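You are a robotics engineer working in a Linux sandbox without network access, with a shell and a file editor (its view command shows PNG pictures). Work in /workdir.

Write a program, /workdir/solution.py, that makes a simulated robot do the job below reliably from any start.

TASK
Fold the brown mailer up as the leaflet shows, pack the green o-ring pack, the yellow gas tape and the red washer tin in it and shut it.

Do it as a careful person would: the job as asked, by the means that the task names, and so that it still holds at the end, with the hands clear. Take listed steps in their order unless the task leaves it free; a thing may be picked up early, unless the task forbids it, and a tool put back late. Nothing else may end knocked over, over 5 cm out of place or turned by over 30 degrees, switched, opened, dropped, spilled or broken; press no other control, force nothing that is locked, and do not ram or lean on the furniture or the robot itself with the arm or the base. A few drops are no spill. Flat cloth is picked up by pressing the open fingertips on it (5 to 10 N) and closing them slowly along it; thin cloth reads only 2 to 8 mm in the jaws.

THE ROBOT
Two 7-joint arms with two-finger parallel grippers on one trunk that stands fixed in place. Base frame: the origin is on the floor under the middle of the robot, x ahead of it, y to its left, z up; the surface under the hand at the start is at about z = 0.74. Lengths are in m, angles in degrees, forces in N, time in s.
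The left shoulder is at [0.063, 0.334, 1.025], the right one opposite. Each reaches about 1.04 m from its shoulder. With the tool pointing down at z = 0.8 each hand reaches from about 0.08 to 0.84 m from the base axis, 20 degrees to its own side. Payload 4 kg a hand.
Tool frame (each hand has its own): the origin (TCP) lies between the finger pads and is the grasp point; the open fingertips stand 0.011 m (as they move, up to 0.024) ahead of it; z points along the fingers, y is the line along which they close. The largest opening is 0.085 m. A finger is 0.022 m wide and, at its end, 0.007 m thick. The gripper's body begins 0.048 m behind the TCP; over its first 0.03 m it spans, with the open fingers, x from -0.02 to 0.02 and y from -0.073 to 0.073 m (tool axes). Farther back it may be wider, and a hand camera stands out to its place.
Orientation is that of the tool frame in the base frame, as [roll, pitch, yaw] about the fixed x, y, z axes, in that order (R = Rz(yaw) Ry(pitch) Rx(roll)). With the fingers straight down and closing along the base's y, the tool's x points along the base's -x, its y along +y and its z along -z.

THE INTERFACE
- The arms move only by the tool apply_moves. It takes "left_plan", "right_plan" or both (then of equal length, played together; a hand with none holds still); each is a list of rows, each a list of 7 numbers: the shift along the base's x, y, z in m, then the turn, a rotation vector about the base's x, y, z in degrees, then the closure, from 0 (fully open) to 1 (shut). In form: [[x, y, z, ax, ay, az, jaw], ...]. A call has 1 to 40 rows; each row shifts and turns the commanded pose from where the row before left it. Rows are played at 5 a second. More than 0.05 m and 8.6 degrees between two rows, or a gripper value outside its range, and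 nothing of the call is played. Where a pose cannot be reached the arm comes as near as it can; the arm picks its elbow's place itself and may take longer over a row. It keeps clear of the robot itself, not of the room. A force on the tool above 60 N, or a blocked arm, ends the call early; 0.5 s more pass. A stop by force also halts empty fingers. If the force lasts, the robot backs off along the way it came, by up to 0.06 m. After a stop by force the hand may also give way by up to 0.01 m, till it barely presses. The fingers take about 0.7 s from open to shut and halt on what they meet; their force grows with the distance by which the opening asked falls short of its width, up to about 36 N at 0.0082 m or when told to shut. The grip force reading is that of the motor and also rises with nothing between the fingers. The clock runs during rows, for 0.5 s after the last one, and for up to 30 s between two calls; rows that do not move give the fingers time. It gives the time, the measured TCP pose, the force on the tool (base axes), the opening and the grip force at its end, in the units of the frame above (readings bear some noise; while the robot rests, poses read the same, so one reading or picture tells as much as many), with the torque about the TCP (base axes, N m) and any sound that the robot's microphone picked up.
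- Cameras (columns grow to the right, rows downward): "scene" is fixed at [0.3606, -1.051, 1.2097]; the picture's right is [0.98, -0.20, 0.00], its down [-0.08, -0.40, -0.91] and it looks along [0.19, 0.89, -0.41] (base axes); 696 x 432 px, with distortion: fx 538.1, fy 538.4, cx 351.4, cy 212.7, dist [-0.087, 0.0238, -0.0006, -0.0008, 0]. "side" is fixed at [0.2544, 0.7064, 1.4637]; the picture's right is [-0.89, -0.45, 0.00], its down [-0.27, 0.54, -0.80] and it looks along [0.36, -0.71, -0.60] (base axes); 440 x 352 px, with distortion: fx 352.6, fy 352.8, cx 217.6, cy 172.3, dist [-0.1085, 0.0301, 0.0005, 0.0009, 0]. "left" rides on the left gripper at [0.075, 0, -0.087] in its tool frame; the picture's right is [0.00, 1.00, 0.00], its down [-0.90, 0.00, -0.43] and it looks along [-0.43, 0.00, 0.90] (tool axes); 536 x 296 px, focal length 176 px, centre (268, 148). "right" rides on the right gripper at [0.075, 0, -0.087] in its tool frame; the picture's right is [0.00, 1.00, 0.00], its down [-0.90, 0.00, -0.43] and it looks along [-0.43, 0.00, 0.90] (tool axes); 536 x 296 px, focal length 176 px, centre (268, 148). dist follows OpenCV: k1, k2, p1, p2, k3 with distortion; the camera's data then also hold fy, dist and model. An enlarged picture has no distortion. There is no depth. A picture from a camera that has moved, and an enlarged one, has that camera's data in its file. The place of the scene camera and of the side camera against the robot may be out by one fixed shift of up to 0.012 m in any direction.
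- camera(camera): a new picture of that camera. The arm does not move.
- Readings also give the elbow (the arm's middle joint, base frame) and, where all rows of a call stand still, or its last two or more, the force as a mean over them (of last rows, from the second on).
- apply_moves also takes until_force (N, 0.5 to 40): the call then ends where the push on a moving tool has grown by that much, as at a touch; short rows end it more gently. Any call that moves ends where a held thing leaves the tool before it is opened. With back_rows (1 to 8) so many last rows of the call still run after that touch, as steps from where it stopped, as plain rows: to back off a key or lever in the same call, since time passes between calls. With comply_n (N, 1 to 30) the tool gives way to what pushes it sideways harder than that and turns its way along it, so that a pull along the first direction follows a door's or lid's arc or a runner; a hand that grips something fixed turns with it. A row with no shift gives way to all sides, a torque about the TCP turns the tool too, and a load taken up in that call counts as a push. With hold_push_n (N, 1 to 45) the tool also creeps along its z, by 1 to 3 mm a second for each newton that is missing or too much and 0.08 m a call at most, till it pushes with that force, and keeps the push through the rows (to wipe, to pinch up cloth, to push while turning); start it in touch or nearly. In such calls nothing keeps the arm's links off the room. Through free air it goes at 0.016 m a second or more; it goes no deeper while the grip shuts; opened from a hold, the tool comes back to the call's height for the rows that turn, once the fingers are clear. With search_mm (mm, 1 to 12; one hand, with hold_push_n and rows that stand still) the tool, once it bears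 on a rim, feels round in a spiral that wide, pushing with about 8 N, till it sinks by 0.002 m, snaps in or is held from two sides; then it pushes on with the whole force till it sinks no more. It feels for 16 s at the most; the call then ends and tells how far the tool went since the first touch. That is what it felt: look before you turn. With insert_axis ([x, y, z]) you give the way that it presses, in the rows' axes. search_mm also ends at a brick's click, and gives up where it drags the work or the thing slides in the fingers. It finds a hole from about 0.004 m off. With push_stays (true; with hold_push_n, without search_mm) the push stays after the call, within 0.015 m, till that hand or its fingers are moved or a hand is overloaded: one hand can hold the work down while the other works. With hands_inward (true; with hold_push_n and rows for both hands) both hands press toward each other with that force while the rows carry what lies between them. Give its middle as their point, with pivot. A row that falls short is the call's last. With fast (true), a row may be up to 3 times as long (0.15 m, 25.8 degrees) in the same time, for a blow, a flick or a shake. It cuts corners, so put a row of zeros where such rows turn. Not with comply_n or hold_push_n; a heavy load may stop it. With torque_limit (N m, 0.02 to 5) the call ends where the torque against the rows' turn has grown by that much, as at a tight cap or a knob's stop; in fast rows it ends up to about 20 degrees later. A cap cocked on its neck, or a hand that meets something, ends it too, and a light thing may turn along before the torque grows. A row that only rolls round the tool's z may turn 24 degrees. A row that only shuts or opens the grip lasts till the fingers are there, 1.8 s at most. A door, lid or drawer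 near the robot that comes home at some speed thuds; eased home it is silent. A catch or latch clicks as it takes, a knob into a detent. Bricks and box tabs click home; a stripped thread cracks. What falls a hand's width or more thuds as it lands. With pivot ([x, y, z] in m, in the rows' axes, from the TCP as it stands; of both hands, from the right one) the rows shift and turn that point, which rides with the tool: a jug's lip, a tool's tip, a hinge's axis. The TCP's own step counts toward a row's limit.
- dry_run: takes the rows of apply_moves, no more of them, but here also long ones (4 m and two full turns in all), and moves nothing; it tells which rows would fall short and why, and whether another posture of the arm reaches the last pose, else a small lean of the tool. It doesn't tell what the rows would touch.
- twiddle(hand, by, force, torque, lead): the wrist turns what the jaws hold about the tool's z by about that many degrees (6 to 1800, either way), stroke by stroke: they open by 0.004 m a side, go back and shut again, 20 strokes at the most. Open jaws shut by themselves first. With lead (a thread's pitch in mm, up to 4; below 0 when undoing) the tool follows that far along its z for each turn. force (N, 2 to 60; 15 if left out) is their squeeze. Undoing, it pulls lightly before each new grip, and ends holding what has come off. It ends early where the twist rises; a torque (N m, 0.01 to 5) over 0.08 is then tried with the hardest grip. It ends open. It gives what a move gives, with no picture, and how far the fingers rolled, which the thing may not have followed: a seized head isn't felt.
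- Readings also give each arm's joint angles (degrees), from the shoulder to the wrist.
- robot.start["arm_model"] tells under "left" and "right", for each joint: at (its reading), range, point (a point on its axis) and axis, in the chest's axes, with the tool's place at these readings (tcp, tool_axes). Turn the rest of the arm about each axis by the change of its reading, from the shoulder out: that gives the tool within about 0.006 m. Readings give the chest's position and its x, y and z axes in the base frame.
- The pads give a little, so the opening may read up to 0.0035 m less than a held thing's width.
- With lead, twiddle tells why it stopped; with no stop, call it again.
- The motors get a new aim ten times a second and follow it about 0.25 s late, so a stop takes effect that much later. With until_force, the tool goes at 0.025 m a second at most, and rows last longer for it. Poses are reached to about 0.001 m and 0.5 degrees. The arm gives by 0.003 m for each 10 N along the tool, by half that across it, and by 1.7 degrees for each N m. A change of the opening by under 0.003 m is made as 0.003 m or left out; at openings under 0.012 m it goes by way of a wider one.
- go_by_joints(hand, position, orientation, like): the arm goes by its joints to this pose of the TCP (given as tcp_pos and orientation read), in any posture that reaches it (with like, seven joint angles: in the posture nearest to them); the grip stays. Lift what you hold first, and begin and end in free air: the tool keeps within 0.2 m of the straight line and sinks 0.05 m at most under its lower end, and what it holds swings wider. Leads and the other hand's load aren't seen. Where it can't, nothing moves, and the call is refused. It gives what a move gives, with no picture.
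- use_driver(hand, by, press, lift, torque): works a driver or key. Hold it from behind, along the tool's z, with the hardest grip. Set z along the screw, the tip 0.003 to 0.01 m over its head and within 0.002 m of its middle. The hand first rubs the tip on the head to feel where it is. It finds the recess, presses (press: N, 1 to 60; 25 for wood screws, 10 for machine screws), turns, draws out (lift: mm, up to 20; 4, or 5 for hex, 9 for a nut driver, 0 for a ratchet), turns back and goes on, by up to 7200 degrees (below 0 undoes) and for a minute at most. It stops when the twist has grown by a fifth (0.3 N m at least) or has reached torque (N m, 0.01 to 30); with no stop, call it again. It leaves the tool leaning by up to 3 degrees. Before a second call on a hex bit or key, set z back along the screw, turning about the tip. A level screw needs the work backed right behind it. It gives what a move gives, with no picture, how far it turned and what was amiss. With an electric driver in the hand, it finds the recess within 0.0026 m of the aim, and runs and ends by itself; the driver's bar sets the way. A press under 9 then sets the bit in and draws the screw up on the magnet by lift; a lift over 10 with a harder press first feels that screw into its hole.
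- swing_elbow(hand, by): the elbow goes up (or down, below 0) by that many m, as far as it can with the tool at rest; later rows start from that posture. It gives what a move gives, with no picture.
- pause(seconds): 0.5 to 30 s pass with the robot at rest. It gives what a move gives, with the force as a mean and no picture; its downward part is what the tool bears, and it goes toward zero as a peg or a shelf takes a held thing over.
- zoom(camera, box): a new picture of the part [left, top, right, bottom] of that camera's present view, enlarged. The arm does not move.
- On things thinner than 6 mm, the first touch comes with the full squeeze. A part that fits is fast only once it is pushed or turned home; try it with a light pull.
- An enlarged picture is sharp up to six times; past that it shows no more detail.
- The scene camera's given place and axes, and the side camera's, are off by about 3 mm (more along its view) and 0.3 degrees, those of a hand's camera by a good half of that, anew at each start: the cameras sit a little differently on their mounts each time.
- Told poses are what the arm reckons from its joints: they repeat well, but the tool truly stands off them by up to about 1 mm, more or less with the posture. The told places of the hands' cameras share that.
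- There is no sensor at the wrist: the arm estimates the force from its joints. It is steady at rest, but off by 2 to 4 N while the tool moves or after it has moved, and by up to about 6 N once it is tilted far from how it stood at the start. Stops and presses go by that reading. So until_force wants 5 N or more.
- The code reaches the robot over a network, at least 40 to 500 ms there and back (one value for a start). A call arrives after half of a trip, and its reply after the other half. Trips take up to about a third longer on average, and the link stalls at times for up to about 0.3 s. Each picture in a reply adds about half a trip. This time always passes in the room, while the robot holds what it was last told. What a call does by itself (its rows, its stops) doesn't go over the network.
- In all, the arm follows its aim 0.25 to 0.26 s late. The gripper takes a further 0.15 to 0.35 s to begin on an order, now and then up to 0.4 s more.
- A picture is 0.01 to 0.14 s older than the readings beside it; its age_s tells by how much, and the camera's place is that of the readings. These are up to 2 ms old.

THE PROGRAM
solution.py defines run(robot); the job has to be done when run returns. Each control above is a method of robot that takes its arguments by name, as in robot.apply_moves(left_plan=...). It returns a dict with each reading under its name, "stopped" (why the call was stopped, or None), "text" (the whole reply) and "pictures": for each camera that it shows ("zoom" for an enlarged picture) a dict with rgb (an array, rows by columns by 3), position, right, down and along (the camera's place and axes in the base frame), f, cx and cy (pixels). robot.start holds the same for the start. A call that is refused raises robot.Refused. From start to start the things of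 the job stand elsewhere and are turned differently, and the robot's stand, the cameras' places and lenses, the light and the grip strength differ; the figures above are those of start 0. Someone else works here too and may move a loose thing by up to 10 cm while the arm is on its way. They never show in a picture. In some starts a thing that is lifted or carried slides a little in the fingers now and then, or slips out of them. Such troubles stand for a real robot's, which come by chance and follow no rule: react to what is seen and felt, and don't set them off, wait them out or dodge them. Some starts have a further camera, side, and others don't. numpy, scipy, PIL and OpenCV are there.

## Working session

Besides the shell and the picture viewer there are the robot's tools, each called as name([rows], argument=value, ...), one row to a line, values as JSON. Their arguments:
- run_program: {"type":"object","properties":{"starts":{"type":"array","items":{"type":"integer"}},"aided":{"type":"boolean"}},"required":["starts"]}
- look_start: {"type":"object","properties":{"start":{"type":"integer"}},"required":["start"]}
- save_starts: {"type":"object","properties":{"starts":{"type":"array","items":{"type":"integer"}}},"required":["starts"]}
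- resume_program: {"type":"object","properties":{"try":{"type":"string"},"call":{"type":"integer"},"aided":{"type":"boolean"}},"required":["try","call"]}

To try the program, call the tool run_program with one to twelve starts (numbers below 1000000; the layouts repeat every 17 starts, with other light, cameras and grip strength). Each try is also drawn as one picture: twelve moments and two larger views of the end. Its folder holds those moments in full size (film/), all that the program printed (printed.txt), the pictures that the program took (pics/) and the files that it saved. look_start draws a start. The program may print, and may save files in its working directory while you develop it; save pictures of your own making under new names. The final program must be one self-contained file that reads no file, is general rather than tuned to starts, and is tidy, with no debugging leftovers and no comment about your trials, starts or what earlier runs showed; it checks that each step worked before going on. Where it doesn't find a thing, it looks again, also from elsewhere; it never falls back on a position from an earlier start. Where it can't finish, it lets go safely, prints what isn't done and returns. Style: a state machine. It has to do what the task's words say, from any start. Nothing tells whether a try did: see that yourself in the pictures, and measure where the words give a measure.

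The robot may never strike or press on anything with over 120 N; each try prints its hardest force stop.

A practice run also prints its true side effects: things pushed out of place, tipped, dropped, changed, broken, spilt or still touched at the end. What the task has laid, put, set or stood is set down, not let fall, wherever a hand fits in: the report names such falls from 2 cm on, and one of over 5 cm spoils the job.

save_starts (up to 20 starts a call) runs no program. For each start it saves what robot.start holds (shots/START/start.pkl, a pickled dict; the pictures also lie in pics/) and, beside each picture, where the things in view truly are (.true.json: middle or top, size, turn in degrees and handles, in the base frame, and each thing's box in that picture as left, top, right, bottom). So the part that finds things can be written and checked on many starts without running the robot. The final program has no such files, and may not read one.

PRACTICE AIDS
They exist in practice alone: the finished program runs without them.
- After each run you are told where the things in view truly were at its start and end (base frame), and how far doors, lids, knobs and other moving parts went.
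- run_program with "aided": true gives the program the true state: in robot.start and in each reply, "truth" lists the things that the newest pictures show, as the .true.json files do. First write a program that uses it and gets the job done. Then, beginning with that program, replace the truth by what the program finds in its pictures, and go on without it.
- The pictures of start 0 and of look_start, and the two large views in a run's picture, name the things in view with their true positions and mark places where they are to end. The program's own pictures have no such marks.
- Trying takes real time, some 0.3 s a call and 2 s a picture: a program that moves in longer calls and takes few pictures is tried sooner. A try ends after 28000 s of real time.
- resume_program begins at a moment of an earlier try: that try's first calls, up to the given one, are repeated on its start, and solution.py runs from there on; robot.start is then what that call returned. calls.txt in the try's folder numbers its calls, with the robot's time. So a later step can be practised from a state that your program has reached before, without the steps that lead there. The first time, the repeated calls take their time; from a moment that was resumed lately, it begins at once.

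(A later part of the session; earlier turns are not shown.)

```bash
cd /workdir; ls; ls src dev; wc -l src/*.py; cat src/a_head.py src/b_model.py
```

```text
__pycache__
dev
pics
runs
shots
solution.py
src
start0
dev:
b.py
debug.py
e1.py
e2.py
e3.py
ed.py
kin.py
lib.py
lib0.py
lib1.py
lib2.py
m.sh
mk.sh
off.py
ortho.py
p.sh
q.sh
reach.py
reach2.py
s.py
src_048
steps.py
t1.py
t2.py
t3.py
t4.py
t5.py
t6.py
t7.py
t8.py
v.py
x1.py
x2.py

src:
a_head.py
b_model.py
c_vision.py
d_rig.py
e_job.py
   90 src/a_head.py
  120 src/b_model.py
  336 src/c_vision.py
  237 src/d_rig.py
  899 src/e_job.py
 1682 total
"""Fold a roll-end mailer up from its flat blank, pack three things in it and shut it.

Lengths are in mm and angles in degrees; only the class Rig speaks to the robot, in metres.
The mailer's frame has its origin on the table under the middle of the floor panel, u to the
right, v towards the lid and w up. Moves are written for the right hand on the right half of
the mailer and mirrored for the left. The states of the job are the methods of the class Job.
"""
import re
from collections import Counter, namedtuple

import cv2
import numpy as np
from scipy.spatial.transform import Rotation

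TABLE = 740.0
RIGHT, LEFT = 1, -1
SIDES = (RIGHT, LEFT)
FRONT, BACK = -1, 1
HAND = {RIGHT: "right", LEFT: "left"}
END = {FRONT: "front", BACK: "back"}


class Setback(Exception):
    """A step did not work; the job looks again and decides anew."""


class GiveUp(Exception):
    """A step has failed too often."""


# --------------------------------------------------------------------------------- geometry

def vec(*values):
    return np.array(values, float)


def unit(v):
    return v / np.linalg.norm(v, axis=-1, keepdims=True)


def cos_sin(angle):
    return np.cos(np.radians(angle)), np.sin(np.radians(angle))


def wrap(angle):
    return (angle + 180.0) % 360.0 - 180.0


def turn(axis, angle):
    return Rotation.from_rotvec(np.asarray(axis, float) * angle, degrees=True).as_matrix()


def turn_between(a, b):
    """Rotation vector, in degrees, that takes orientation a to orientation b."""
    return Rotation.from_matrix(b @ a.T).as_rotvec(degrees=True)


def nearest_rotation(m):
    u, _, vt = np.linalg.svd(m)
    return u @ vt


def steps(first, last, most):
    """Evenly spaced values after first up to last, no further apart than most."""
    return np.linspace(first, last, int(np.ceil(abs(last - first) / most)) + 1)[1:]


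X, Y, Z = np.eye(3)


class Place:
    """A frame on the table top."""

    def __init__(self, x, y, yaw):
        self.x, self.y, self.yaw = float(x), float(y), float(yaw)
        self.origin = vec(x, y, TABLE)
        self.axes = turn(Z, yaw)

    def to_base(self, points):
        return np.asarray(points, float) @ self.axes.T + self.origin

    def from_base(self, points):
        return (np.asarray(points, float) - self.origin) @ self.axes

    def moved(self, dx, dy, dyaw):
        return Place(self.x + dx, self.y + dy, self.yaw + dyaw)

    def offset_to(self, other):
        return vec(other.x - self.x, other.y - self.y, wrap(other.yaw - self.yaw))


# ------------------------------------------------------------------------------- the mailer

CARD = 2.8
HALF = CARD / 2
Panel = namedtuple("Panel", "parent outline edges")


def blank_panels():
    """The panels of the flat blank, parents first. Each outline begins with its crease;
    edges tells for each of its sides whether it is that crease (h), cut (c) or neither."""
    panels = {
        "floor": Panel(None, [(-98, -59), (98, -59), (98, 59), (-98, 59)], "----"),
        "front wall": Panel("floor", [(-95.5, -59), (95.5, -59), (95.5, -127.7), (11, -127.7),
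                                      (-11, -127.7), (-95.5, -127.7)], "h-c-c-"),
        "back wall": Panel("floor", [(-95.5, 59), (95.5, 59), (95.5, 128), (-95.5, 128)], "h---"),
        "lid": Panel("back wall", [(-87, 128), (87, 128), (87, 242), (-87, 242)], "h---"),
        "tuck": Panel("lid", [(-83, 242), (83, 242), (82, 288), (77, 300), (65, 305), (-65, 305),
                              (-77, 300), (-82, 288)], "hccccccc"),
    }
    ear = [(95.5, 62), (95.5, 126.5), (126, 124.5), (150, 110.5), (150, 66), (146, 62)]
    for side, hand in HAND.items():
        half = {
            "front ear": Panel("front wall", [(u, -v) for u, v in ear], "hccc-c"),
            "back ear": Panel("back wall", ear, "hccc-c"),
            "outer": Panel("floor", [(98, -60.5), (98, 60.5), (167, 60.5), (167, -60.5)], "hc-c"),
            "top": Panel(hand + " outer", [(167, -57), (167, 57), (174, 57), (174, -57)], "h---"),
            "inner": Panel(hand + " top", [(174, -56.7), (174, 56.7), (239.5, 54), (239.5, 42),
                                           (239.5, 21), (239.5, -21), (239.5, -42), (239.5, -54)],
                           "hcc-c-cc"),
            "wing": Panel("lid", [(87, 131), (87, 235), (146, 215.5), (146, 179), (130, 160),
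                                  (116, 145), (99, 133.5)], "hcccccc"),
        }
        for name, (parent, outline, edges) in half.items():
            panels[f"{hand} {name}"] = Panel(parent, [(side * u, v) for u, v in outline], edges)
    return {name: p._replace(outline=np.c_[p.outline, np.full(len(p.outline), HALF)])
            for name, p in panels.items()}


PANELS = blank_panels()
NAMES = list(PANELS)
PARENT = np.array([NAMES.index(p.parent or "floor") for p in PANELS.values()])


def outward_sides(outline):
    """Outward normals of a convex outline's sides, in its plane."""
    normals = unit(np.cross(np.roll(outline, -1, 0) - outline, Z))
    return normals * np.sign(np.sum(normals * (outline - outline.mean(0)), 1))[:, None]


OUTWARD = [outward_sides(p.outline) for p in PANELS.values()]
Marks = namedtuple("Marks", "panel point along outward crease")


def edge_marks(spacing=9.0):
    """Points along every crease and cut edge of the blank, by which it is seen."""
    marks = []
    for index, panel in enumerate(PANELS.values()):
        ends = np.roll(panel.outline, -1, 0)
        for a, b, outward, kind in zip(panel.outline, ends, OUTWARD[index], panel.edges):
            count = 0 if kind == "-" else int(np.linalg.norm(b - a) / spacing)
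            marks += [(index, a + (b - a) * (k + 0.5) / count, unit(b - a), outward, kind == "h")
                      for k in range(count)]
    return Marks(*map(np.array, zip(*marks)))


MARKS = edge_marks()


class Mailer:
    """Where the mailer is and how far each crease is bent."""

    def __init__(self, place, bends=None):
        self.place = place
        self.bends = bends or dict.fromkeys(NAMES, 0.0)

    def changed(self, shift=(0, 0, 0), bends=()):
        return Mailer(self.place.moved(*shift), {**self.bends, **dict(bends)})

    def frames(self):
        """Rotation and shift of each panel from the flat blank into the base frame."""
        rots, shifts = [self.place.axes], [self.place.origin]
        for index in range(1, len(NAMES)):
            hinge = PANELS[NAMES[index]].outline[0]
            bend = turn(np.cross(Z, OUTWARD[index][0]), self.bends[NAMES[index]])
            rot, shift = rots[PARENT[index]], shifts[PARENT[index]]
            rots.append(rot @ bend)
            shifts.append(shift + rot @ (hinge - bend @ hinge))
        return np.array(rots), np.array(shifts)

    def locate(self, panels, points):
        rots, shifts = self.frames()
        return np.einsum("nij,nj->ni", rots[panels], points) + shifts[panels]

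    def marks_seen_from(self, eye):
        """Panel, point in the blank and direction of the marks that no panel hides from eye.
        The points are moved onto that face or corner of the card which shows the edge."""
        rots, shifts = self.frames()
        eyes = np.einsum("nji,nj->ni", rots, eye - shifts)
        own, parent = MARKS.panel, PARENT[MARKS.panel]
        sight = eyes[own] - MARKS.point
        facing = np.sign(sight[:, 2])
        lift = Z * (facing * (np.sum(sight * MARKS.outward, 1) < 0))[:, None]
        parent_up = np.einsum("nji,nj->ni", rots[own], rots[parent][:, :, 2])
        inside = np.where((facing > 0) & (eyes[parent, 2] > HALF), 1.0, -1.0)
        corner = inside[:, None] * (Z + parent_up) / np.maximum(1 + parent_up[:, 2:], 0.7)
        points = MARKS.point + HALF * np.where(MARKS.crease[:, None], corner, lift)

        base = np.einsum("nij,nj->ni", rots[own], points) + shifts[own]
        seen = np.ones(len(own), bool)
        for index, panel in enumerate(PANELS.values()):
            start = (base - shifts[index]) @ rots[index]
            ray = unit(eyes[index] - start)
            reach = (HALF - start[:, 2]) / np.where(np.abs(ray[:, 2]) < 1e-6, 1e-6, ray[:, 2])
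            hit = start + ray * reach[:, None]
            beyond = hit @ OUTWARD[index].T - np.sum(panel.outline * OUTWARD[index], 1)
            touching = (own == index) | (MARKS.crease & (parent == index))
            seen &= (reach < 0.5) | (beyond.max(1) > np.where(touching, -1.5, 1.0))
        return own[seen], points[seen], MARKS.along[seen]
```

```bash
cd /workdir; cat src/d_rig.py
```

```text
# -------------------------------------------------------------------------------- the robot

OPEN = 85.0
Pose = namedtuple("Pose", "pos rot gap")


def tip_reach(gap):
    """How far the fingertips stand ahead of the TCP at this opening."""
    return np.sqrt(57.0 ** 2 - (gap / 2 - 5.3) ** 2) - 32.75


def attitude(lean_to, lean, camera):
    """Fingers down with the camera at azimuth camera, the wrist then leant towards lean_to."""
    return turn(turn(Z, lean_to) @ Y, lean) @ turn(Z, camera + 180) @ np.diag([-1.0, 1, -1])


def tip_pose(place, side, point, rot, gap=0.0, finger=0, end=BACK):
    """Pose with the fingertips at point: their middle, or the inner edge of finger +1 or -1
    along the tool's y. Point and rot are mirrored for the left side and for the front end."""
    mirror = np.diag([side, end, 1.0])
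    tcp = np.asarray(point, float) - rot @ vec(0, finger * gap / 2, tip_reach(gap))
    return Pose(place.to_base(mirror @ tcp),
                place.axes @ mirror @ rot @ np.diag([1.0, side * end, 1.0]), gap)


def raised(pose, height):
    return pose._replace(pos=pose.pos + height * Z)


class Arm:
    """Kinematics of one arm, to choose postures and to tell what is within reach."""

    def __init__(self, model, chest):
        self.zero = np.array(model["at"])
        self.low, self.high = np.array(model["range"]).T + [[2], [-2]]
        self.points = 1000 * np.array(model["point"]) + chest
        self.axes = unit(np.array(model["axis"]))
        self.cross = np.array([np.cross(np.eye(3), axis) for axis in self.axes])
        self.tcp = 1000 * np.array(model["tcp"]) + chest
        self.tool = nearest_rotation(np.array(model["tool_axes"]).T)

    def forward(self, joints):
        rot, shift, points, axes = np.eye(3), np.zeros(3), [], []
        for point, axis, cross, c, s in zip(self.points, self.axes, self.cross,
                                            *cos_sin(joints - self.zero)):
            points.append(rot @ point + shift)
            axes.append(rot @ axis)
            bend = np.eye(3) + s * cross + (1 - c) * cross @ cross
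            shift, rot = shift + rot @ (point - bend @ point), rot @ bend
        return rot @ self.tcp + shift, rot @ self.tool, np.array(points), np.array(axes)

    def solve(self, pose, joints, rounds=60):
        """Joint angles near joints for pose, elbow up; also the miss and the elbow's height."""
        joints = np.array(joints, float)
        for k in range(rounds):
            tcp, rot, points, axes = self.forward(joints)
            miss = np.r_[(pose.pos - tcp) / 1000, 0.3 * np.radians(turn_between(rot, pose.rot))]
            jacobian = np.r_[np.cross(axes, tcp - points).T / 1000, 0.3 * axes.T]
            inverse = jacobian.T @ np.linalg.inv(jacobian @ jacobian.T + 1e-4 * np.eye(6))
            wish = np.r_[np.cross(axes[:3], points[3] - points[:3])[:, 2] / 1000, np.zeros(4)]
            wish += 0.6 * (np.exp((self.low - joints) / 8) - np.exp((joints - self.high) / 8))
            wish -= inverse @ (jacobian @ wish)
            change = np.degrees(inverse @ miss + wish * (0.5 if k < rounds - 8 else 0))
            change *= min(1, 15 / max(np.abs(change).max(), 1e-9))
            joints = np.clip(joints + change, self.low, self.high)
        return joints, 1000 * np.linalg.norm(miss), points[3, 2]

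    def posture(self, pose, flipped=False):
        """The best joint angles for pose, with the wrist bent the usual or the other way."""
        wrist = pose.pos - 310 * pose.rot[:, 2] - self.points[1]
        heading = np.degrees(np.arctan2(wrist[1], wrist[0])) * self.axes[0, 2]
        found = []
        for roll in (-100, 0, 100):
            for twist, bend in ((110, -60), (-110, -60)) if flipped else ((0, 70), (0, -40)):
                joints, miss, elbow = self.solve(pose, [heading, 30, 0, 90, twist, bend, roll])
                room = min(np.minimum(joints - self.low, self.high - joints).min(), 28)
                cost = miss - elbow / 500 - room / 50 + 2 * ((joints[5] < 0) != flipped)
                found.append((cost, joints, miss))
        return min(found, key=lambda f: f[0])[1:]


class Rig:
    """Both arms and their cameras."""

    def __init__(self, robot):
        self.robot, self.reading = robot, robot.start
        chest = 1000 * np.array(robot.start["chest position"])
        self.arms = {s: Arm(robot.start["arm_model"][HAND[s]], chest) for s in SIDES}
        self.aim = {s: self.pose(s) for s in SIDES}
        self.mounts = {s: np.zeros(6) for s in SIDES}
        self.clicks = 0
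        self.lenses = {s: self.lens(s) for s in SIDES}

    def call(self, name, **arguments):
        try:
            reply = getattr(self.robot, name)(**arguments)
        except self.robot.Refused as refusal:
            raise Setback(f"{name} was refused: {refusal}") from None
        if "left_tcp_pos" in reply:
            self.reading = reply
        self.clicks += "".join(re.findall(r"heard: .*", reply["text"])).count("click")
        return reply

    def read(self, side, name):
        return np.array(self.reading[f"{HAND[side]}_{name}"], float)

    def gap(self, side):
        return 1000 * float(self.read(side, "finger_gap"))

    def pose(self, side):
        rot = Rotation.from_euler("xyz", self.read(side, "orientation"), degrees=True)
        return Pose(1000 * self.read(side, "tcp_pos"), rot.as_matrix(), self.gap(side))

    def lag(self, side):
        """How far the tool stands off its aim, which tells what pushes on it."""
        return self.pose(side).pos - self.aim[side].pos

    def settle(self, side):
        self.aim[side] = self.pose(side)._replace(gap=self.aim[side].gap)

    def hover(self, poses):
        """Brings hands (side: pose) to rest in free air, where an aim that was lost under load shows."""
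        for _ in range(2):
            self.move_both({side: [pose] for side, pose in poses.items()}, rest=2)
            astray = [side for side, pose in poses.items() if np.linalg.norm(self.lag(side)) > 1.5
                      or np.linalg.norm(turn_between(self.pose(side).rot, pose.rot)) > 1]
            if not astray:
                break
            for side in astray:
                self.settle(side)

    def interpolate(self, paths, step, swing):
        """The paths of the hands, in step with each other, cut into one pose per row."""
        rows = {side: [] for side in paths}
        last = {side: self.aim[side] for side in paths}
        for goals in zip(*paths.values()):
            ways = [(side, goal, last[side], turn_between(last[side].rot, goal.rot))
                    for side, goal in zip(paths, goals)]
            count = int(np.ceil(max(max(np.linalg.norm(goal.pos - start.pos) / step,
                                        np.linalg.norm(spin) / swing, 0.5)
                                    for _, goal, start, spin in ways) - 1e-6))
            for side, goal, start, spin in ways:
                rows[side] += [Pose(start.pos + t * (goal.pos - start.pos), turn(spin, t) @ start.rot,
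                                    start.gap + t * (goal.gap - start.gap))
                               for t in np.arange(1, count + 1) / count]
                last[side] = goal
        return rows

    def plan(self, side, poses):
        rows, last = [], self.aim[side]
        for pose in poses:
            rows.append([*((pose.pos - last.pos) / 1000), *turn_between(last.rot, pose.rot),
                         np.clip(1 - pose.gap / OPEN, 0, 1)])
            last = pose
        return np.array(rows).tolist()

    def move_both(self, paths, step=40.0, swing=8.0, rest=1, carrying=False, **options):
        """Plays the paths (side: poses). A flap that slides out of the fingers stops a call
        as a lost load does; unless the hand is carrying, the rest of the path is then played."""
        while paths:
            rows = {side: poses + poses[-1:] * rest
                    for side, poses in self.interpolate(paths, step, swing).items()}
            paths = None
            for first in range(0, len(next(iter(rows.values()))), 40):
                part = {side: poses[first:first + 40] for side, poses in rows.items()}
                reply = self.call("apply_moves", **options,
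                                  **{HAND[s] + "_plan": self.plan(s, part[s]) for s in part})
                stop, short = reply["stopped"], "out of reach" in reply["text"]
                row = re.search(r"stopped in row (\d+)", reply["text"])
                played = int(row.group(1)) if stop and row else 40
                for side, poses in part.items():
                    self.aim[side] = poses[:max(played, 1)][-1]
                    if stop or short or "hold_push_n" in options:
                        self.settle(side)
                if short:
                    raise Setback("a pose was out of reach")
                if not stop:
                    continue
                if "left the tool" in stop and not carrying:
                    paths = {s: poses[first + played - 1:] or poses[-1:] for s, poses in rows.items()}
                    rest = 0
                elif "by as much as was asked" not in stop:
                    raise Setback(stop)
                break

    def move(self, side, poses, **options):
        self.move_both({side: poses}, **options)

    def grip(self, side, gap, rest=4, **options):
        self.move(side, [self.aim[side]._replace(gap=gap)], rest=rest, **options)

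    def jump(self, side, pose, joints):
        """Goes by the joints, through free air, to pose in the posture nearest to joints."""
        angles = Rotation.from_matrix(pose.rot).as_euler("xyz", degrees=True)
        reply = self.call("go_by_joints", hand=HAND[side], position=(pose.pos / 1000).tolist(),
                          orientation=angles.tolist(), like=np.asarray(joints).tolist())
        self.settle(side)
        if reply["stopped"]:
            raise Setback(reply["stopped"])

    def blockers(self):
        """Balls (x, y, z, radius) that cover both hands."""
        balls = []
        for side in SIDES:
            pos, rot, gap = self.pose(side)
            tip, half = tip_reach(gap), gap / 2
            own = [(0, 0, z, 46) for z in range(-95, -340, -40)] + [(0, 0, -62, 30)]
            for s in (1, -1):
                own += [(0, s * (half + 4), tip - back, 16) for back in (8, 20, 32)]
                own += [(0, s * (half + 16), tip - 52, 23), (0, s * (half / 2 + 32), -56, 28)]
            own = np.array(own, float)
            balls.append(np.c_[pos + own[:, :3] @ rot.T, own[:, 3]])
        return np.vstack(balls)

    def view(self, side, around=None):
        """A new picture of that hand's camera, enlarged to the points around if given."""
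        if around is None:
            picture = self.call("camera", camera=HAND[side])["pictures"][HAND[side]]
        else:
            lens, (pos, rot, _) = self.lenses[side], self.pose(side)
            seen = ((around - pos) @ rot - lens.eye) @ lens.axes
            pixels = lens.centre + lens.focal * seen[:, :2] / np.maximum(seen[:, 2:], 20)
            size = vec(lens.width, lens.height)
            low, high = np.clip(pixels.min(0) - 10, 0, size), np.clip(pixels.max(0) + 10, 0, size)
            half = size / 2 * np.clip(np.max((high - low) / size), 0.25, 1)
            middle = np.clip((low + high) / 2, half, size - half)
            box = [int(x) for x in (*(middle - half), *(middle + half))]
            picture = self.call("zoom", camera=HAND[side], box=box)["pictures"]["zoom"]
        return View(side, picture, self.mounts[side], self.blockers())

    def lens(self, side):
        """That hand's camera in the frame of its tool."""
        lens, (pos, rot, _) = self.view(side), self.pose(side)
        lens.eye, lens.axes = (lens.eye - pos) @ rot, rot.T @ lens.axes
        return lens
```

```bash
cd /workdir; sed -n 1,460p src/e_job.py
```

```text
# ---------------------------------------------------------------------------------- the job

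BASE = Place(0, 0, 0)
HOME = Place(530, 0, -90)
BENCH = Place(538, 0, -88)
PARK = {s: Pose(vec(440, -300 * s, 1020), attitude(0, 0, 180), 0.0) for s in SIDES}
LOOKOUT = {s: Pose(vec(395, -260 * s, 1145), attitude(180, 15, 180), 0.0) for s in SIDES}
LOOKOUT_SHIFTS = ((0, 0, 0), (90, 0, 0), (0, 130, -40), (60, -90, -60))
CELLS = np.dstack([*np.meshgrid(*TABLE_GRID, indexing="ij"),
                   np.full([len(axis) for axis in TABLE_GRID], TABLE)])


def lookout(side, shift):
    return LOOKOUT[side]._replace(pos=LOOKOUT[side].pos + vec(1, -side, 1) * shift)


def room_around(mask):
    """For each cell of TABLE_GRID the distance to the nearest one in mask."""
    return 4.0 * cv2.distanceTransform((~mask).astype(np.uint8), cv2.DIST_L2, 5)


def cell_of(place):
    return tuple(np.abs(axis - value).argmin() for axis, value in zip(TABLE_GRID, (place.x, place.y)))


def is_near(place, goal):
    return np.all(np.abs(place.offset_to(goal)) < (7, 10, 2.5))


def radius_of(name):
    return np.linalg.norm(rim(name), axis=1).max()


def work_zone():
    """Where the hands come down low while they fold the mailer at HOME."""
    u, v, _ = np.abs(HOME.from_base(CELLS)).transpose(2, 0, 1)
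    return ((u < 380) & (v < 75)) | ((u < 290) & (v < 150)) | (footprint(HOME, TABLE_GRID) > 0)


def way_home(place, clutter):
    """Where to drag the blank next on its way HOME past the clutter, and all that this way sweeps."""
    ways = []
    spin = wrap(HOME.yaw - place.yaw)
    for dx, dy in ((0, 0), (0, -40), (-30, -80), (0, 40)):
        for by in (spin, spin - 360 * np.sign(spin)):
            pivot = Place(HOME.x + dx, HOME.y + dy, place.yaw)
            stops = [pivot.moved(0, 0, angle) for angle in steps(0, by, 60)] + [HOME]
            if np.linalg.norm(pivot.origin - place.origin) > 30 and (abs(by) > 45 or dx or dy):
                stops.insert(0, pivot)
            swept = 0
            for last, stop in zip([place] + stops, stops):
                for share in np.linspace(0, 1, 16):
                    swept |= footprint(last.moved(*(share * last.offset_to(stop))), TABLE_GRID)
            near = np.sum(clutter & (room_around(swept > 0) < 25))
            stop = next((stop for stop in stops if not is_near(place, stop)), HOME)
            ways.append((near + abs(by) / 10 + np.hypot(dx, dy) / 10, stop, swept > 0))
    return min(ways, key=lambda way: way[0])[1:]


def ear_axes(wall, ear):
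    """For the right back ear: the directions out along it, up its wall and off its inner face."""
    (cw, sw), (ce, se) = cos_sin(wall), cos_sin(ear)
    inward = vec(0, -sw, cw)
    return X * ce + inward * se, vec(0, cw, sw), inward * ce - X * se


def flap_sweep(angle, radius):
    """Where a finger's pad lies on a flap bent by angle: beyond its crease, and off the panel."""
    c, s = cos_sin(angle)
    return radius * c + HALF * s, radius * s - HALF * c - np.interp(angle, (75, 105), (7, 0))


EAR_ROOT = vec(95, 59, HALF)
LID_HINGE = vec(0, 60.5, 70.4)
WING_GRIP, WING_HEIGHT = attitude(0, 80, 180), 76
BERTHS = {PACK: (0, -23), TAPE: (20, 29), TIN: (-22, 29)}


class Job:
    """The state machine. Each state does one step, checks it and returns the next state."""

    def __init__(self, robot):
        self.rig = Rig(robot)
        self.mailer = None
        self.unsure = {}
        self.goods = {}
        self.bare = self.clutter = None
        self.tries = Counter()
        self.fixed = []
        self.packed = []
        self.load = None
        self.floor_hand = None
        self.interrupted = None

    def attempt(self, what, most):
        """Counts a try at something, and tells which one it is."""
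        self.tries[what] += 1
        if self.tries[what] > most:
            raise GiveUp(f"could not {what}")
        return self.tries[what]

    def step(self, state):
        try:
            return state()
        except Setback as setback:
            print(f"Setback in {state.__name__}: {setback}")
            if state != self.recover:
                self.interrupted = state
            return self.recover

    def recover(self):
        """Frees the hands and looks again, before the interrupted state is taken up anew."""
        self.attempt("get over the setbacks", 16)
        self.let_go()
        if self.interrupted in (self.survey, self.make_room, self.calibrate):
            return self.survey
        self.look()
        self.square_up(0.6)
        return self.interrupted

    def let_go(self):
        """Puts a load back, backs both hands out of whatever they were doing and parks them."""
        rig = self.rig
        for side in SIDES:
            rig.settle(side)
        if self.load:
            (name, side, grip), self.load = self.load, None
            if rig.gap(side) > rig.aim[side].gap + 1.5:
                high = raised(rig.aim[side], max(TABLE + 115 - rig.aim[side].pos[2], 0))
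                self.carry(name, side, [high, raised(grip, 110)], step=20)
                self.set_down(name, side, grip)
        for side in sorted(SIDES, key=lambda s: s == self.floor_hand):
            pos, rot, gap = rig.aim[side]
            if pos[2] < TABLE + 230:
                if side != self.floor_hand and gap + 1.5 < rig.gap(side):
                    gap = min(rig.gap(side) + 14, OPEN)
                    rig.grip(side, gap)
                back = pos - 70 * rot[:, 2] + 5 * Z
                rig.move(side, [Pose(back, rot, gap), Pose(vec(*back[:2], TABLE + 240), rot, gap)], step=15)
        self.floor_hand = None
        self.park(*SIDES)

    def undone(self):
        """The parts of the job that are still open."""
        parts = [] if all(f"{hand} inner" in self.fixed for hand in HAND.values()) else ["folding the mailer"]
        return parts + [f"packing the {name}" for name in GOODS if name not in self.packed] + ["shutting it"]

    # ---- moves and looks that all states share

    def tip(self, side, point, rot, gap=0.0, finger=0, end=BACK):
        return tip_pose(self.mailer.place, side, point, rot, gap, finger, end)

    def reorient(self, side, pose, flipped=False):
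        """At the parking place, takes up the posture from which a straight move leads to pose."""
        rig, arm = self.rig, self.rig.arms[side]
        if np.linalg.norm(rig.aim[side].pos - PARK[side].pos) > 3:
            rig.move(side, [rig.aim[side]._replace(pos=PARK[side].pos)], rest=0)
        ready = pose._replace(pos=PARK[side].pos)
        joints = arm.solve(ready, arm.posture(pose, flipped)[0])[0]
        if np.abs(joints - rig.read(side, "joint angles")).max() > 25:
            rig.jump(side, ready, joints)
        rig.hover({side: ready})

    def park(self, *sides):
        for side in sides:
            aim = self.rig.aim[side]
            if (np.linalg.norm(aim.pos - PARK[side].pos) > 1 or aim.gap > 0
                    or np.linalg.norm(turn_between(aim.rot, PARK[side].rot)) > 1):
                self.reorient(side, PARK[side])

    def close_views(self, sides=SIDES):
        rots, shifts = self.mailer.frames()
        outline = np.vstack([panel.outline @ rot.T + shift
                             for panel, rot, shift in zip(PANELS.values(), rots, shifts)])
        views = [self.rig.view(side, outline) for side in sides]
        for view in views:
            view.find_edges(self.mailer.place.origin)
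        return views

    def expect(self, name, bend, low, high):
        """Notes how a crease should come out of a step, and how it might."""
        self.mailer.bends[name], self.unsure[name] = bend, (low, high)

    def look(self, sides=SIDES):
        """Parks these hands and measures the mailer anew with their cameras."""
        self.park(*sides)
        mailer, quality = track(self.mailer, self.close_views(sides), self.unsure, self.fixed)
        if quality < 0.5:
            self.rig.hover({s: LOOKOUT[s] for s in sides})
            mailer, quality = track(self.mailer, self.close_views(sides), self.unsure, self.fixed)
        if quality < 0.45:
            raise Setback("the mailer is not to be seen")
        self.mailer = mailer
        self.note(f"look {quality:.2f}")
        self.unsure = {}

    def hold_floor(self, side, spot, camera, gap, force):
        """Presses that hand's fingertips on the floor panel and leaves them there."""
        def over(height):
            return self.tip(side, (*spot, CARD + height), attitude(0, 0, camera), gap)

        self.reorient(side, over(100))
        self.rig.move(side, [over(170), over(100)])
        self.look([-side])
        self.rig.move(side, [over(100), over(5)])
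        self.floor_hand = side
        self.rig.move(side, [self.rig.aim[side]], rest=6, hold_push_n=force, push_stays=True)
        self.note("hold", side)

    def let_go_of_floor(self, side):
        self.rig.settle(side)
        self.rig.move(side, [raised(self.rig.aim[side], 170)])
        self.floor_hand = None

    def square_up(self, slack=1.5):
        """Slides the empty mailer by its floor to BENCH, if it has strayed too far from there."""
        rig = self.rig
        for _ in range(3):
            if self.packed or np.all(np.abs(self.mailer.place.offset_to(BENCH)) < slack * vec(15, 20, 4.5)):
                return
            self.hold_floor(LEFT, (0, -5), 270, OPEN, 12)
            place, hand = self.mailer.place, rig.pose(LEFT)
            way = place.offset_to(BENCH)
            stops = [place.moved(*(share * (way + np.sign(way) * (2, 2, 1)))) for share in steps(0, 1, 0.25)]
            rig.move(LEFT, [Pose(stop.to_base(place.from_base(hand.pos)), stop.axes @ place.axes.T @ hand.rot, OPEN)
                            for stop in stops], step=8, swing=2, rest=3, hold_push_n=12)
            self.mailer = self.mailer.changed(way)
            self.note("squared", LEFT)
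            self.let_go_of_floor(LEFT)
            self.look()

    # ---- finding things and making room

    def survey(self):
        """Finds the blank and the goods, from further places if need be."""
        self.goods = {}
        for shift in LOOKOUT_SHIFTS:
            self.rig.hover({s: lookout(s, shift) for s in SIDES})
            views = [self.rig.view(side) for side in SIDES]
            self.mailer = find_blank(views)
            self.bare, self.clutter = table_map(views)
            for name in GOODS:
                match, place = max((find_good(name, view) for view in views), key=lambda f: f[0])
                if match > 0.65:
                    self.goods[name] = place
            self.note(f"distinct {distinctness(self.mailer, views):.0f}")
            if distinctness(self.mailer, views) > 50 and len(self.goods) == len(GOODS):
                return self.make_room
        raise Setback("the blank or one of the goods is not to be seen")

    def make_room(self):
        """Moves one of the goods out of the way of the blank and the hands, or else the blank."""
        clutter = self.clutter & (CELLS[..., 0] > 460)
        for place in self.goods.values():
            clutter &= np.linalg.norm(CELLS - place.origin, axis=2) > 60
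        stop, swept = way_home(self.mailer.place, clutter)
        room = room_around(swept | work_zone())
        for name, place in self.goods.items():
            if room[cell_of(place)] < radius_of(name) + 5:
                self.attempt(f"move the {name} aside", 5)
                self.put_aside(name, room)
                self.park(*SIDES)
                return self.survey
        if is_near(self.mailer.place, HOME):
            return self.calibrate
        self.attempt("square the blank to the robot", 16)
        self.drag(stop)
        return self.survey

    def drag(self, goal):
        """Presses both hands' fingertips on the blank and slides it to goal."""
        rig, start = self.rig, self.mailer.place
        way = start.offset_to(goal)
        hands = Place(start.x, start.y, -90 - way[2] / 2)

        def press(side, share, height=0.0):
            return tip_pose(hands.moved(*(share * way)), side, (115, 0, CARD + height),
                            attitude(0, 0, 255))

        rig.move_both({s: [press(s, 0, 60), press(s, 0, 4)] for s in SIDES})
        rig.move_both({s: [rig.aim[s]] for s in SIDES}, rest=8, hold_push_n=8)
        depth = {s: rig.aim[s].pos[2] - press(s, 0).pos[2] for s in SIDES}
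        give = 5 / (np.hypot(*way[:2]) + 115 * np.radians(abs(way[2])))
        rig.move_both({s: [press(s, share, depth[s]) for share in steps(0, 1 + give, 0.1)]
                       for s in SIDES}, step=12, swing=5, rest=2, hold_push_n=8)
        rig.move_both({s: [press(s, 1, depth[s]), press(s, 1, 60)] for s in SIDES})
        self.mailer = Mailer(goal)
        self.note("drag")

    def calibrate(self):
        """Looks at the flat blank from opposite sides to learn how the cameras are mounted."""
        self.park(*SIDES)
        views = self.close_views()
        for side in SIDES:
            across = tip_pose(HOME, side, (170, 100, 300), attitude(0, 0, 90))
            self.reorient(side, across)
            self.rig.move(side, [across], rest=2)
            views += self.close_views([side])
        self.mailer = refine(search_place(self.mailer, views, 10, 2), views)
        if support(self.mailer, views).mean() < 0.45:
            return self.survey
        self.mailer = refine(self.mailer, views, mounts=list(self.rig.mounts.values()))
        return self.lift_ears

    # ---- handling the goods

    def reachable(self, side, poses):
        """Whether the arm can go through these poses without changing its posture."""
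        arm = self.rig.arms[side]
        joints, miss = arm.posture(poses[0])
        for last, pose in zip(poses, poses[1:]):
            spin = turn_between(last.rot, pose.rot)
            for share in (0.25, 0.5, 0.75, 1):
                between = Pose(last.pos + share * (pose.pos - last.pos), turn(spin, share) @ last.rot, 0)
                joints, more, _ = arm.solve(between, joints, 20)
                cramped = np.minimum(joints - arm.low, arm.high - joints).min() < 6
                miss = max(miss, more + 10 * cramped)
        return miss < 1.5

    def choose_grip(self, name, side, leans, widths, onward):
        """The handiest grip on one of the goods from which onward(grip) can be reached."""
        place, good = self.goods[name], GOODS[name]
        others = [(other.origin, radius_of(n)) for n, other in self.goods.items() if n != name]
        options = []
        for width in widths:
            if name == PACK:
                headings = place.yaw + 90 * (width == good.length) + vec(0, 180)
            else:
                headings = np.arange(0, 360, 20)
            for heading in headings:
                frame = Place(place.x, place.y, heading)
                fingers = frame.to_base([(0, s * (width / 2 + 13), 0) for s in (1, -1)])
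                room = min([12] + [np.linalg.norm(fingers - p, axis=1).min() - r - 12 for p, r in others])
                for lean in leans:
                    grip = tip_pose(frame, RIGHT, (0, 0, 3.5 + abs(lean) / 8), attitude(0, lean, 0), width)
                    cost = abs(wrap(heading - 180)) / 30 + 20 * leans.index(lean) - 3 * room
                    options.append((cost, len(options), grip))
        for _, _, grip in sorted(options):
            if self.reachable(side, [raised(grip, 70), grip, *onward(grip)]):
                return grip
        return None

    def pick(self, name, side, leans, widths, onward):
        """Looks at one of the goods from close above, grips it and returns that grip."""
        rig = self.rig
        for _ in range(4):
            grip, believed = self.choose_grip(name, side, leans, widths, onward), self.goods[name]
            if grip is None:
                return None
            wide = min(grip.gap + 18, OPEN)
            self.reorient(side, raised(grip, 70)._replace(gap=OPEN))
            rig.move(side, [raised(grip, 160)._replace(gap=OPEN)], rest=0)
            for height in (70, 32):
                rig.move(side, [raised(grip, height)._replace(gap=OPEN)], rest=2)
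                match, place = find_good(name, rig.view(side))
                self.note(f"{name} {match:.2f}")
                if match < 0.6:
                    raise Setback(f"the {name} is not where it was")
                self.goods[name] = place
                off = believed.offset_to(place)
                off[2] = wrap(2 * off[2]) / 2
                if np.hypot(*off[:2]) > 20 or abs(off[2]) > 15:
                    rig.move(side, [raised(rig.aim[side], 100)])
                    break
                grip = Pose(grip.pos + vec(*off[:2], 0), turn(Z, off[2]) @ grip.rot, grip.gap)
                believed = place
            else:
                rig.move(side, [raised(grip, 24)._replace(gap=wide)], rest=2)
                rig.move(side, [grip._replace(gap=wide)], step=6, until_force=12)
                if rig.pose(side).pos[2] > grip.pos[2] + 3:
                    raise Setback(f"a finger came down on the {name}")
                rig.grip(side, grip.gap - 5, rest=5)
                self.load = name, side, grip
                self.note("gripped", side)
                return grip
        raise Setback(f"the {name} does not stay in its place")

    def carry(self, name, side, poses, **options):
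        """Moves the hand that holds one of the goods, and checks that it still does."""
        gap = self.rig.aim[side].gap
        self.rig.move(side, [pose._replace(gap=gap) for pose in poses], carrying=True, **options)
        self.note("carried", side)
        if self.rig.gap(side) < gap + 1.5:
            raise Setback(f"the {name} is not in the hand")

    def set_down(self, name, side, pose):
        """Lowers one of the goods till it rests on something, at pose, and releases it."""
        rig = self.rig
        self.carry(name, side, [raised(pose, 24)], step=15, until_force=12)
        if rig.pose(side).pos[2] < pose.pos[2] + 28:
            self.carry(name, side, [raised(pose, -2)], step=4, until_force=6)
        if rig.pose(side).pos[2] > pose.pos[2] + 20:
            raise Setback(f"something is in the way of the {name}")
        rig.grip(side, min(pose.gap + 7, OPEN))
        self.load = None
        self.note("set down", side)

    def put_aside(self, name, room):
        """Moves one of the goods, just above the table, to the nearest place with enough room."""
        place, size = self.goods[name], radius_of(name)
        side = RIGHT if place.y < 0 else LEFT
        reach = np.linalg.norm((CELLS - self.rig.arms[side].points[1])[..., :2], axis=2)
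        lack = (np.maximum(size + 25 - room, 0) + 3 * np.maximum(size + 20 - room_around(~self.bare), 0)
                + np.maximum(np.abs(reach - 520) - 130, 0) + np.maximum(side * CELLS[..., 1] + 150, 0))
        for other, there in self.goods.items():
            if other != name:
                lack += 2 * np.maximum(size + radius_of(other) + 35
                                       - np.linalg.norm(CELLS - there.origin, axis=2), 0)
        cost = 10 * lack + np.linalg.norm(CELLS - place.origin, axis=2)
        spot = CELLS[np.unravel_index(cost.argmin(), cost.shape)]

        def onward(grip):
            return [raised(grip, 22), raised(grip._replace(pos=grip.pos + spot - self.goods[name].origin), 22)]

        grip = self.pick(name, side, (0, 18, -18), {GOODS[name].width, GOODS[name].length}, onward)
        if grip is None:
            raise GiveUp(f"the {name} is out of reach")
        way = onward(grip)
        self.carry(name, side, way[:1], step=10)
        self.carry(name, side, way[1:], step=25)
        self.set_down(name, side, raised(way[1], -22))
        self.rig.move(side, [raised(self.rig.aim[side], 120)])
        self.goods[name] = Place(*spot[:2], self.goods[name].yaw)

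    # ---- folding the tray

    def pad_lift(self, side, end, hinge, edge, v, top, camera):
        """Bends a panel that lies flat up by top: the pad of the outer, open finger presses on
        its cut edge, towards the crease at u = hinge, and takes it along by friction."""
        rig = self.rig
        outer = np.sign(attitude(0, 0, camera)[0, 1])

        def pad(u, w, lean=5):
            return self.tip(side, (u, v, w), attitude(0, lean, camera), OPEN, outer, end)

        def swung(angle, radius):
            c, s = np.multiply(cos_sin(angle), np.interp(angle, (20, 58), (1, 0.9)))
            return pad(hinge + radius * c, table + radius * s, np.interp(angle, (8, 45), (5, 28)))

        self.reorient(side, pad(edge + 6, 80))
        rig.move(side, [pad(edge + 6, 80), pad(edge + 6, 6)])
        rig.move(side, [pad(edge + 6, -4)], step=2, rest=0, until_force=5)
        table = rig.pose(side).pos[2] - pad(0, 0).pos[2] - 0.2
        rig.move(side, [pad(edge + 6, table), pad(edge - 5, table)], step=3)
        self.note(f"preload {table:.1f}", side)
        radius = edge - hinge - 5
        along = side * self.mailer.place.axes[:, 0]
        self.mailer = self.mailer.changed((rig.lag(side) @ along - 5) * along)
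        rig.move(side, [swung(angle, radius) for angle in (0, 2, 4, 6, 8, 10, *steps(10, top, 4))])
        self.note("lifted", side)
        rig.move(side, [swung(top, 1.1 * radius + 17), swung(top - 25, 1.1 * radius + 40)], step=15)
        rig.move(side, [raised(rig.aim[side], 40)], rest=0)

    def lift_ears(self):
        """Bends the right ears up a little: they are the handles of the front and back walls."""
        bends = self.mailer.bends
        ends = [end for end in (BACK, FRONT)
                if bends[f"{END[end]} wall"] < 20 and bends[f"right {END[end]} ear"] < 22]
        if not ends:
```

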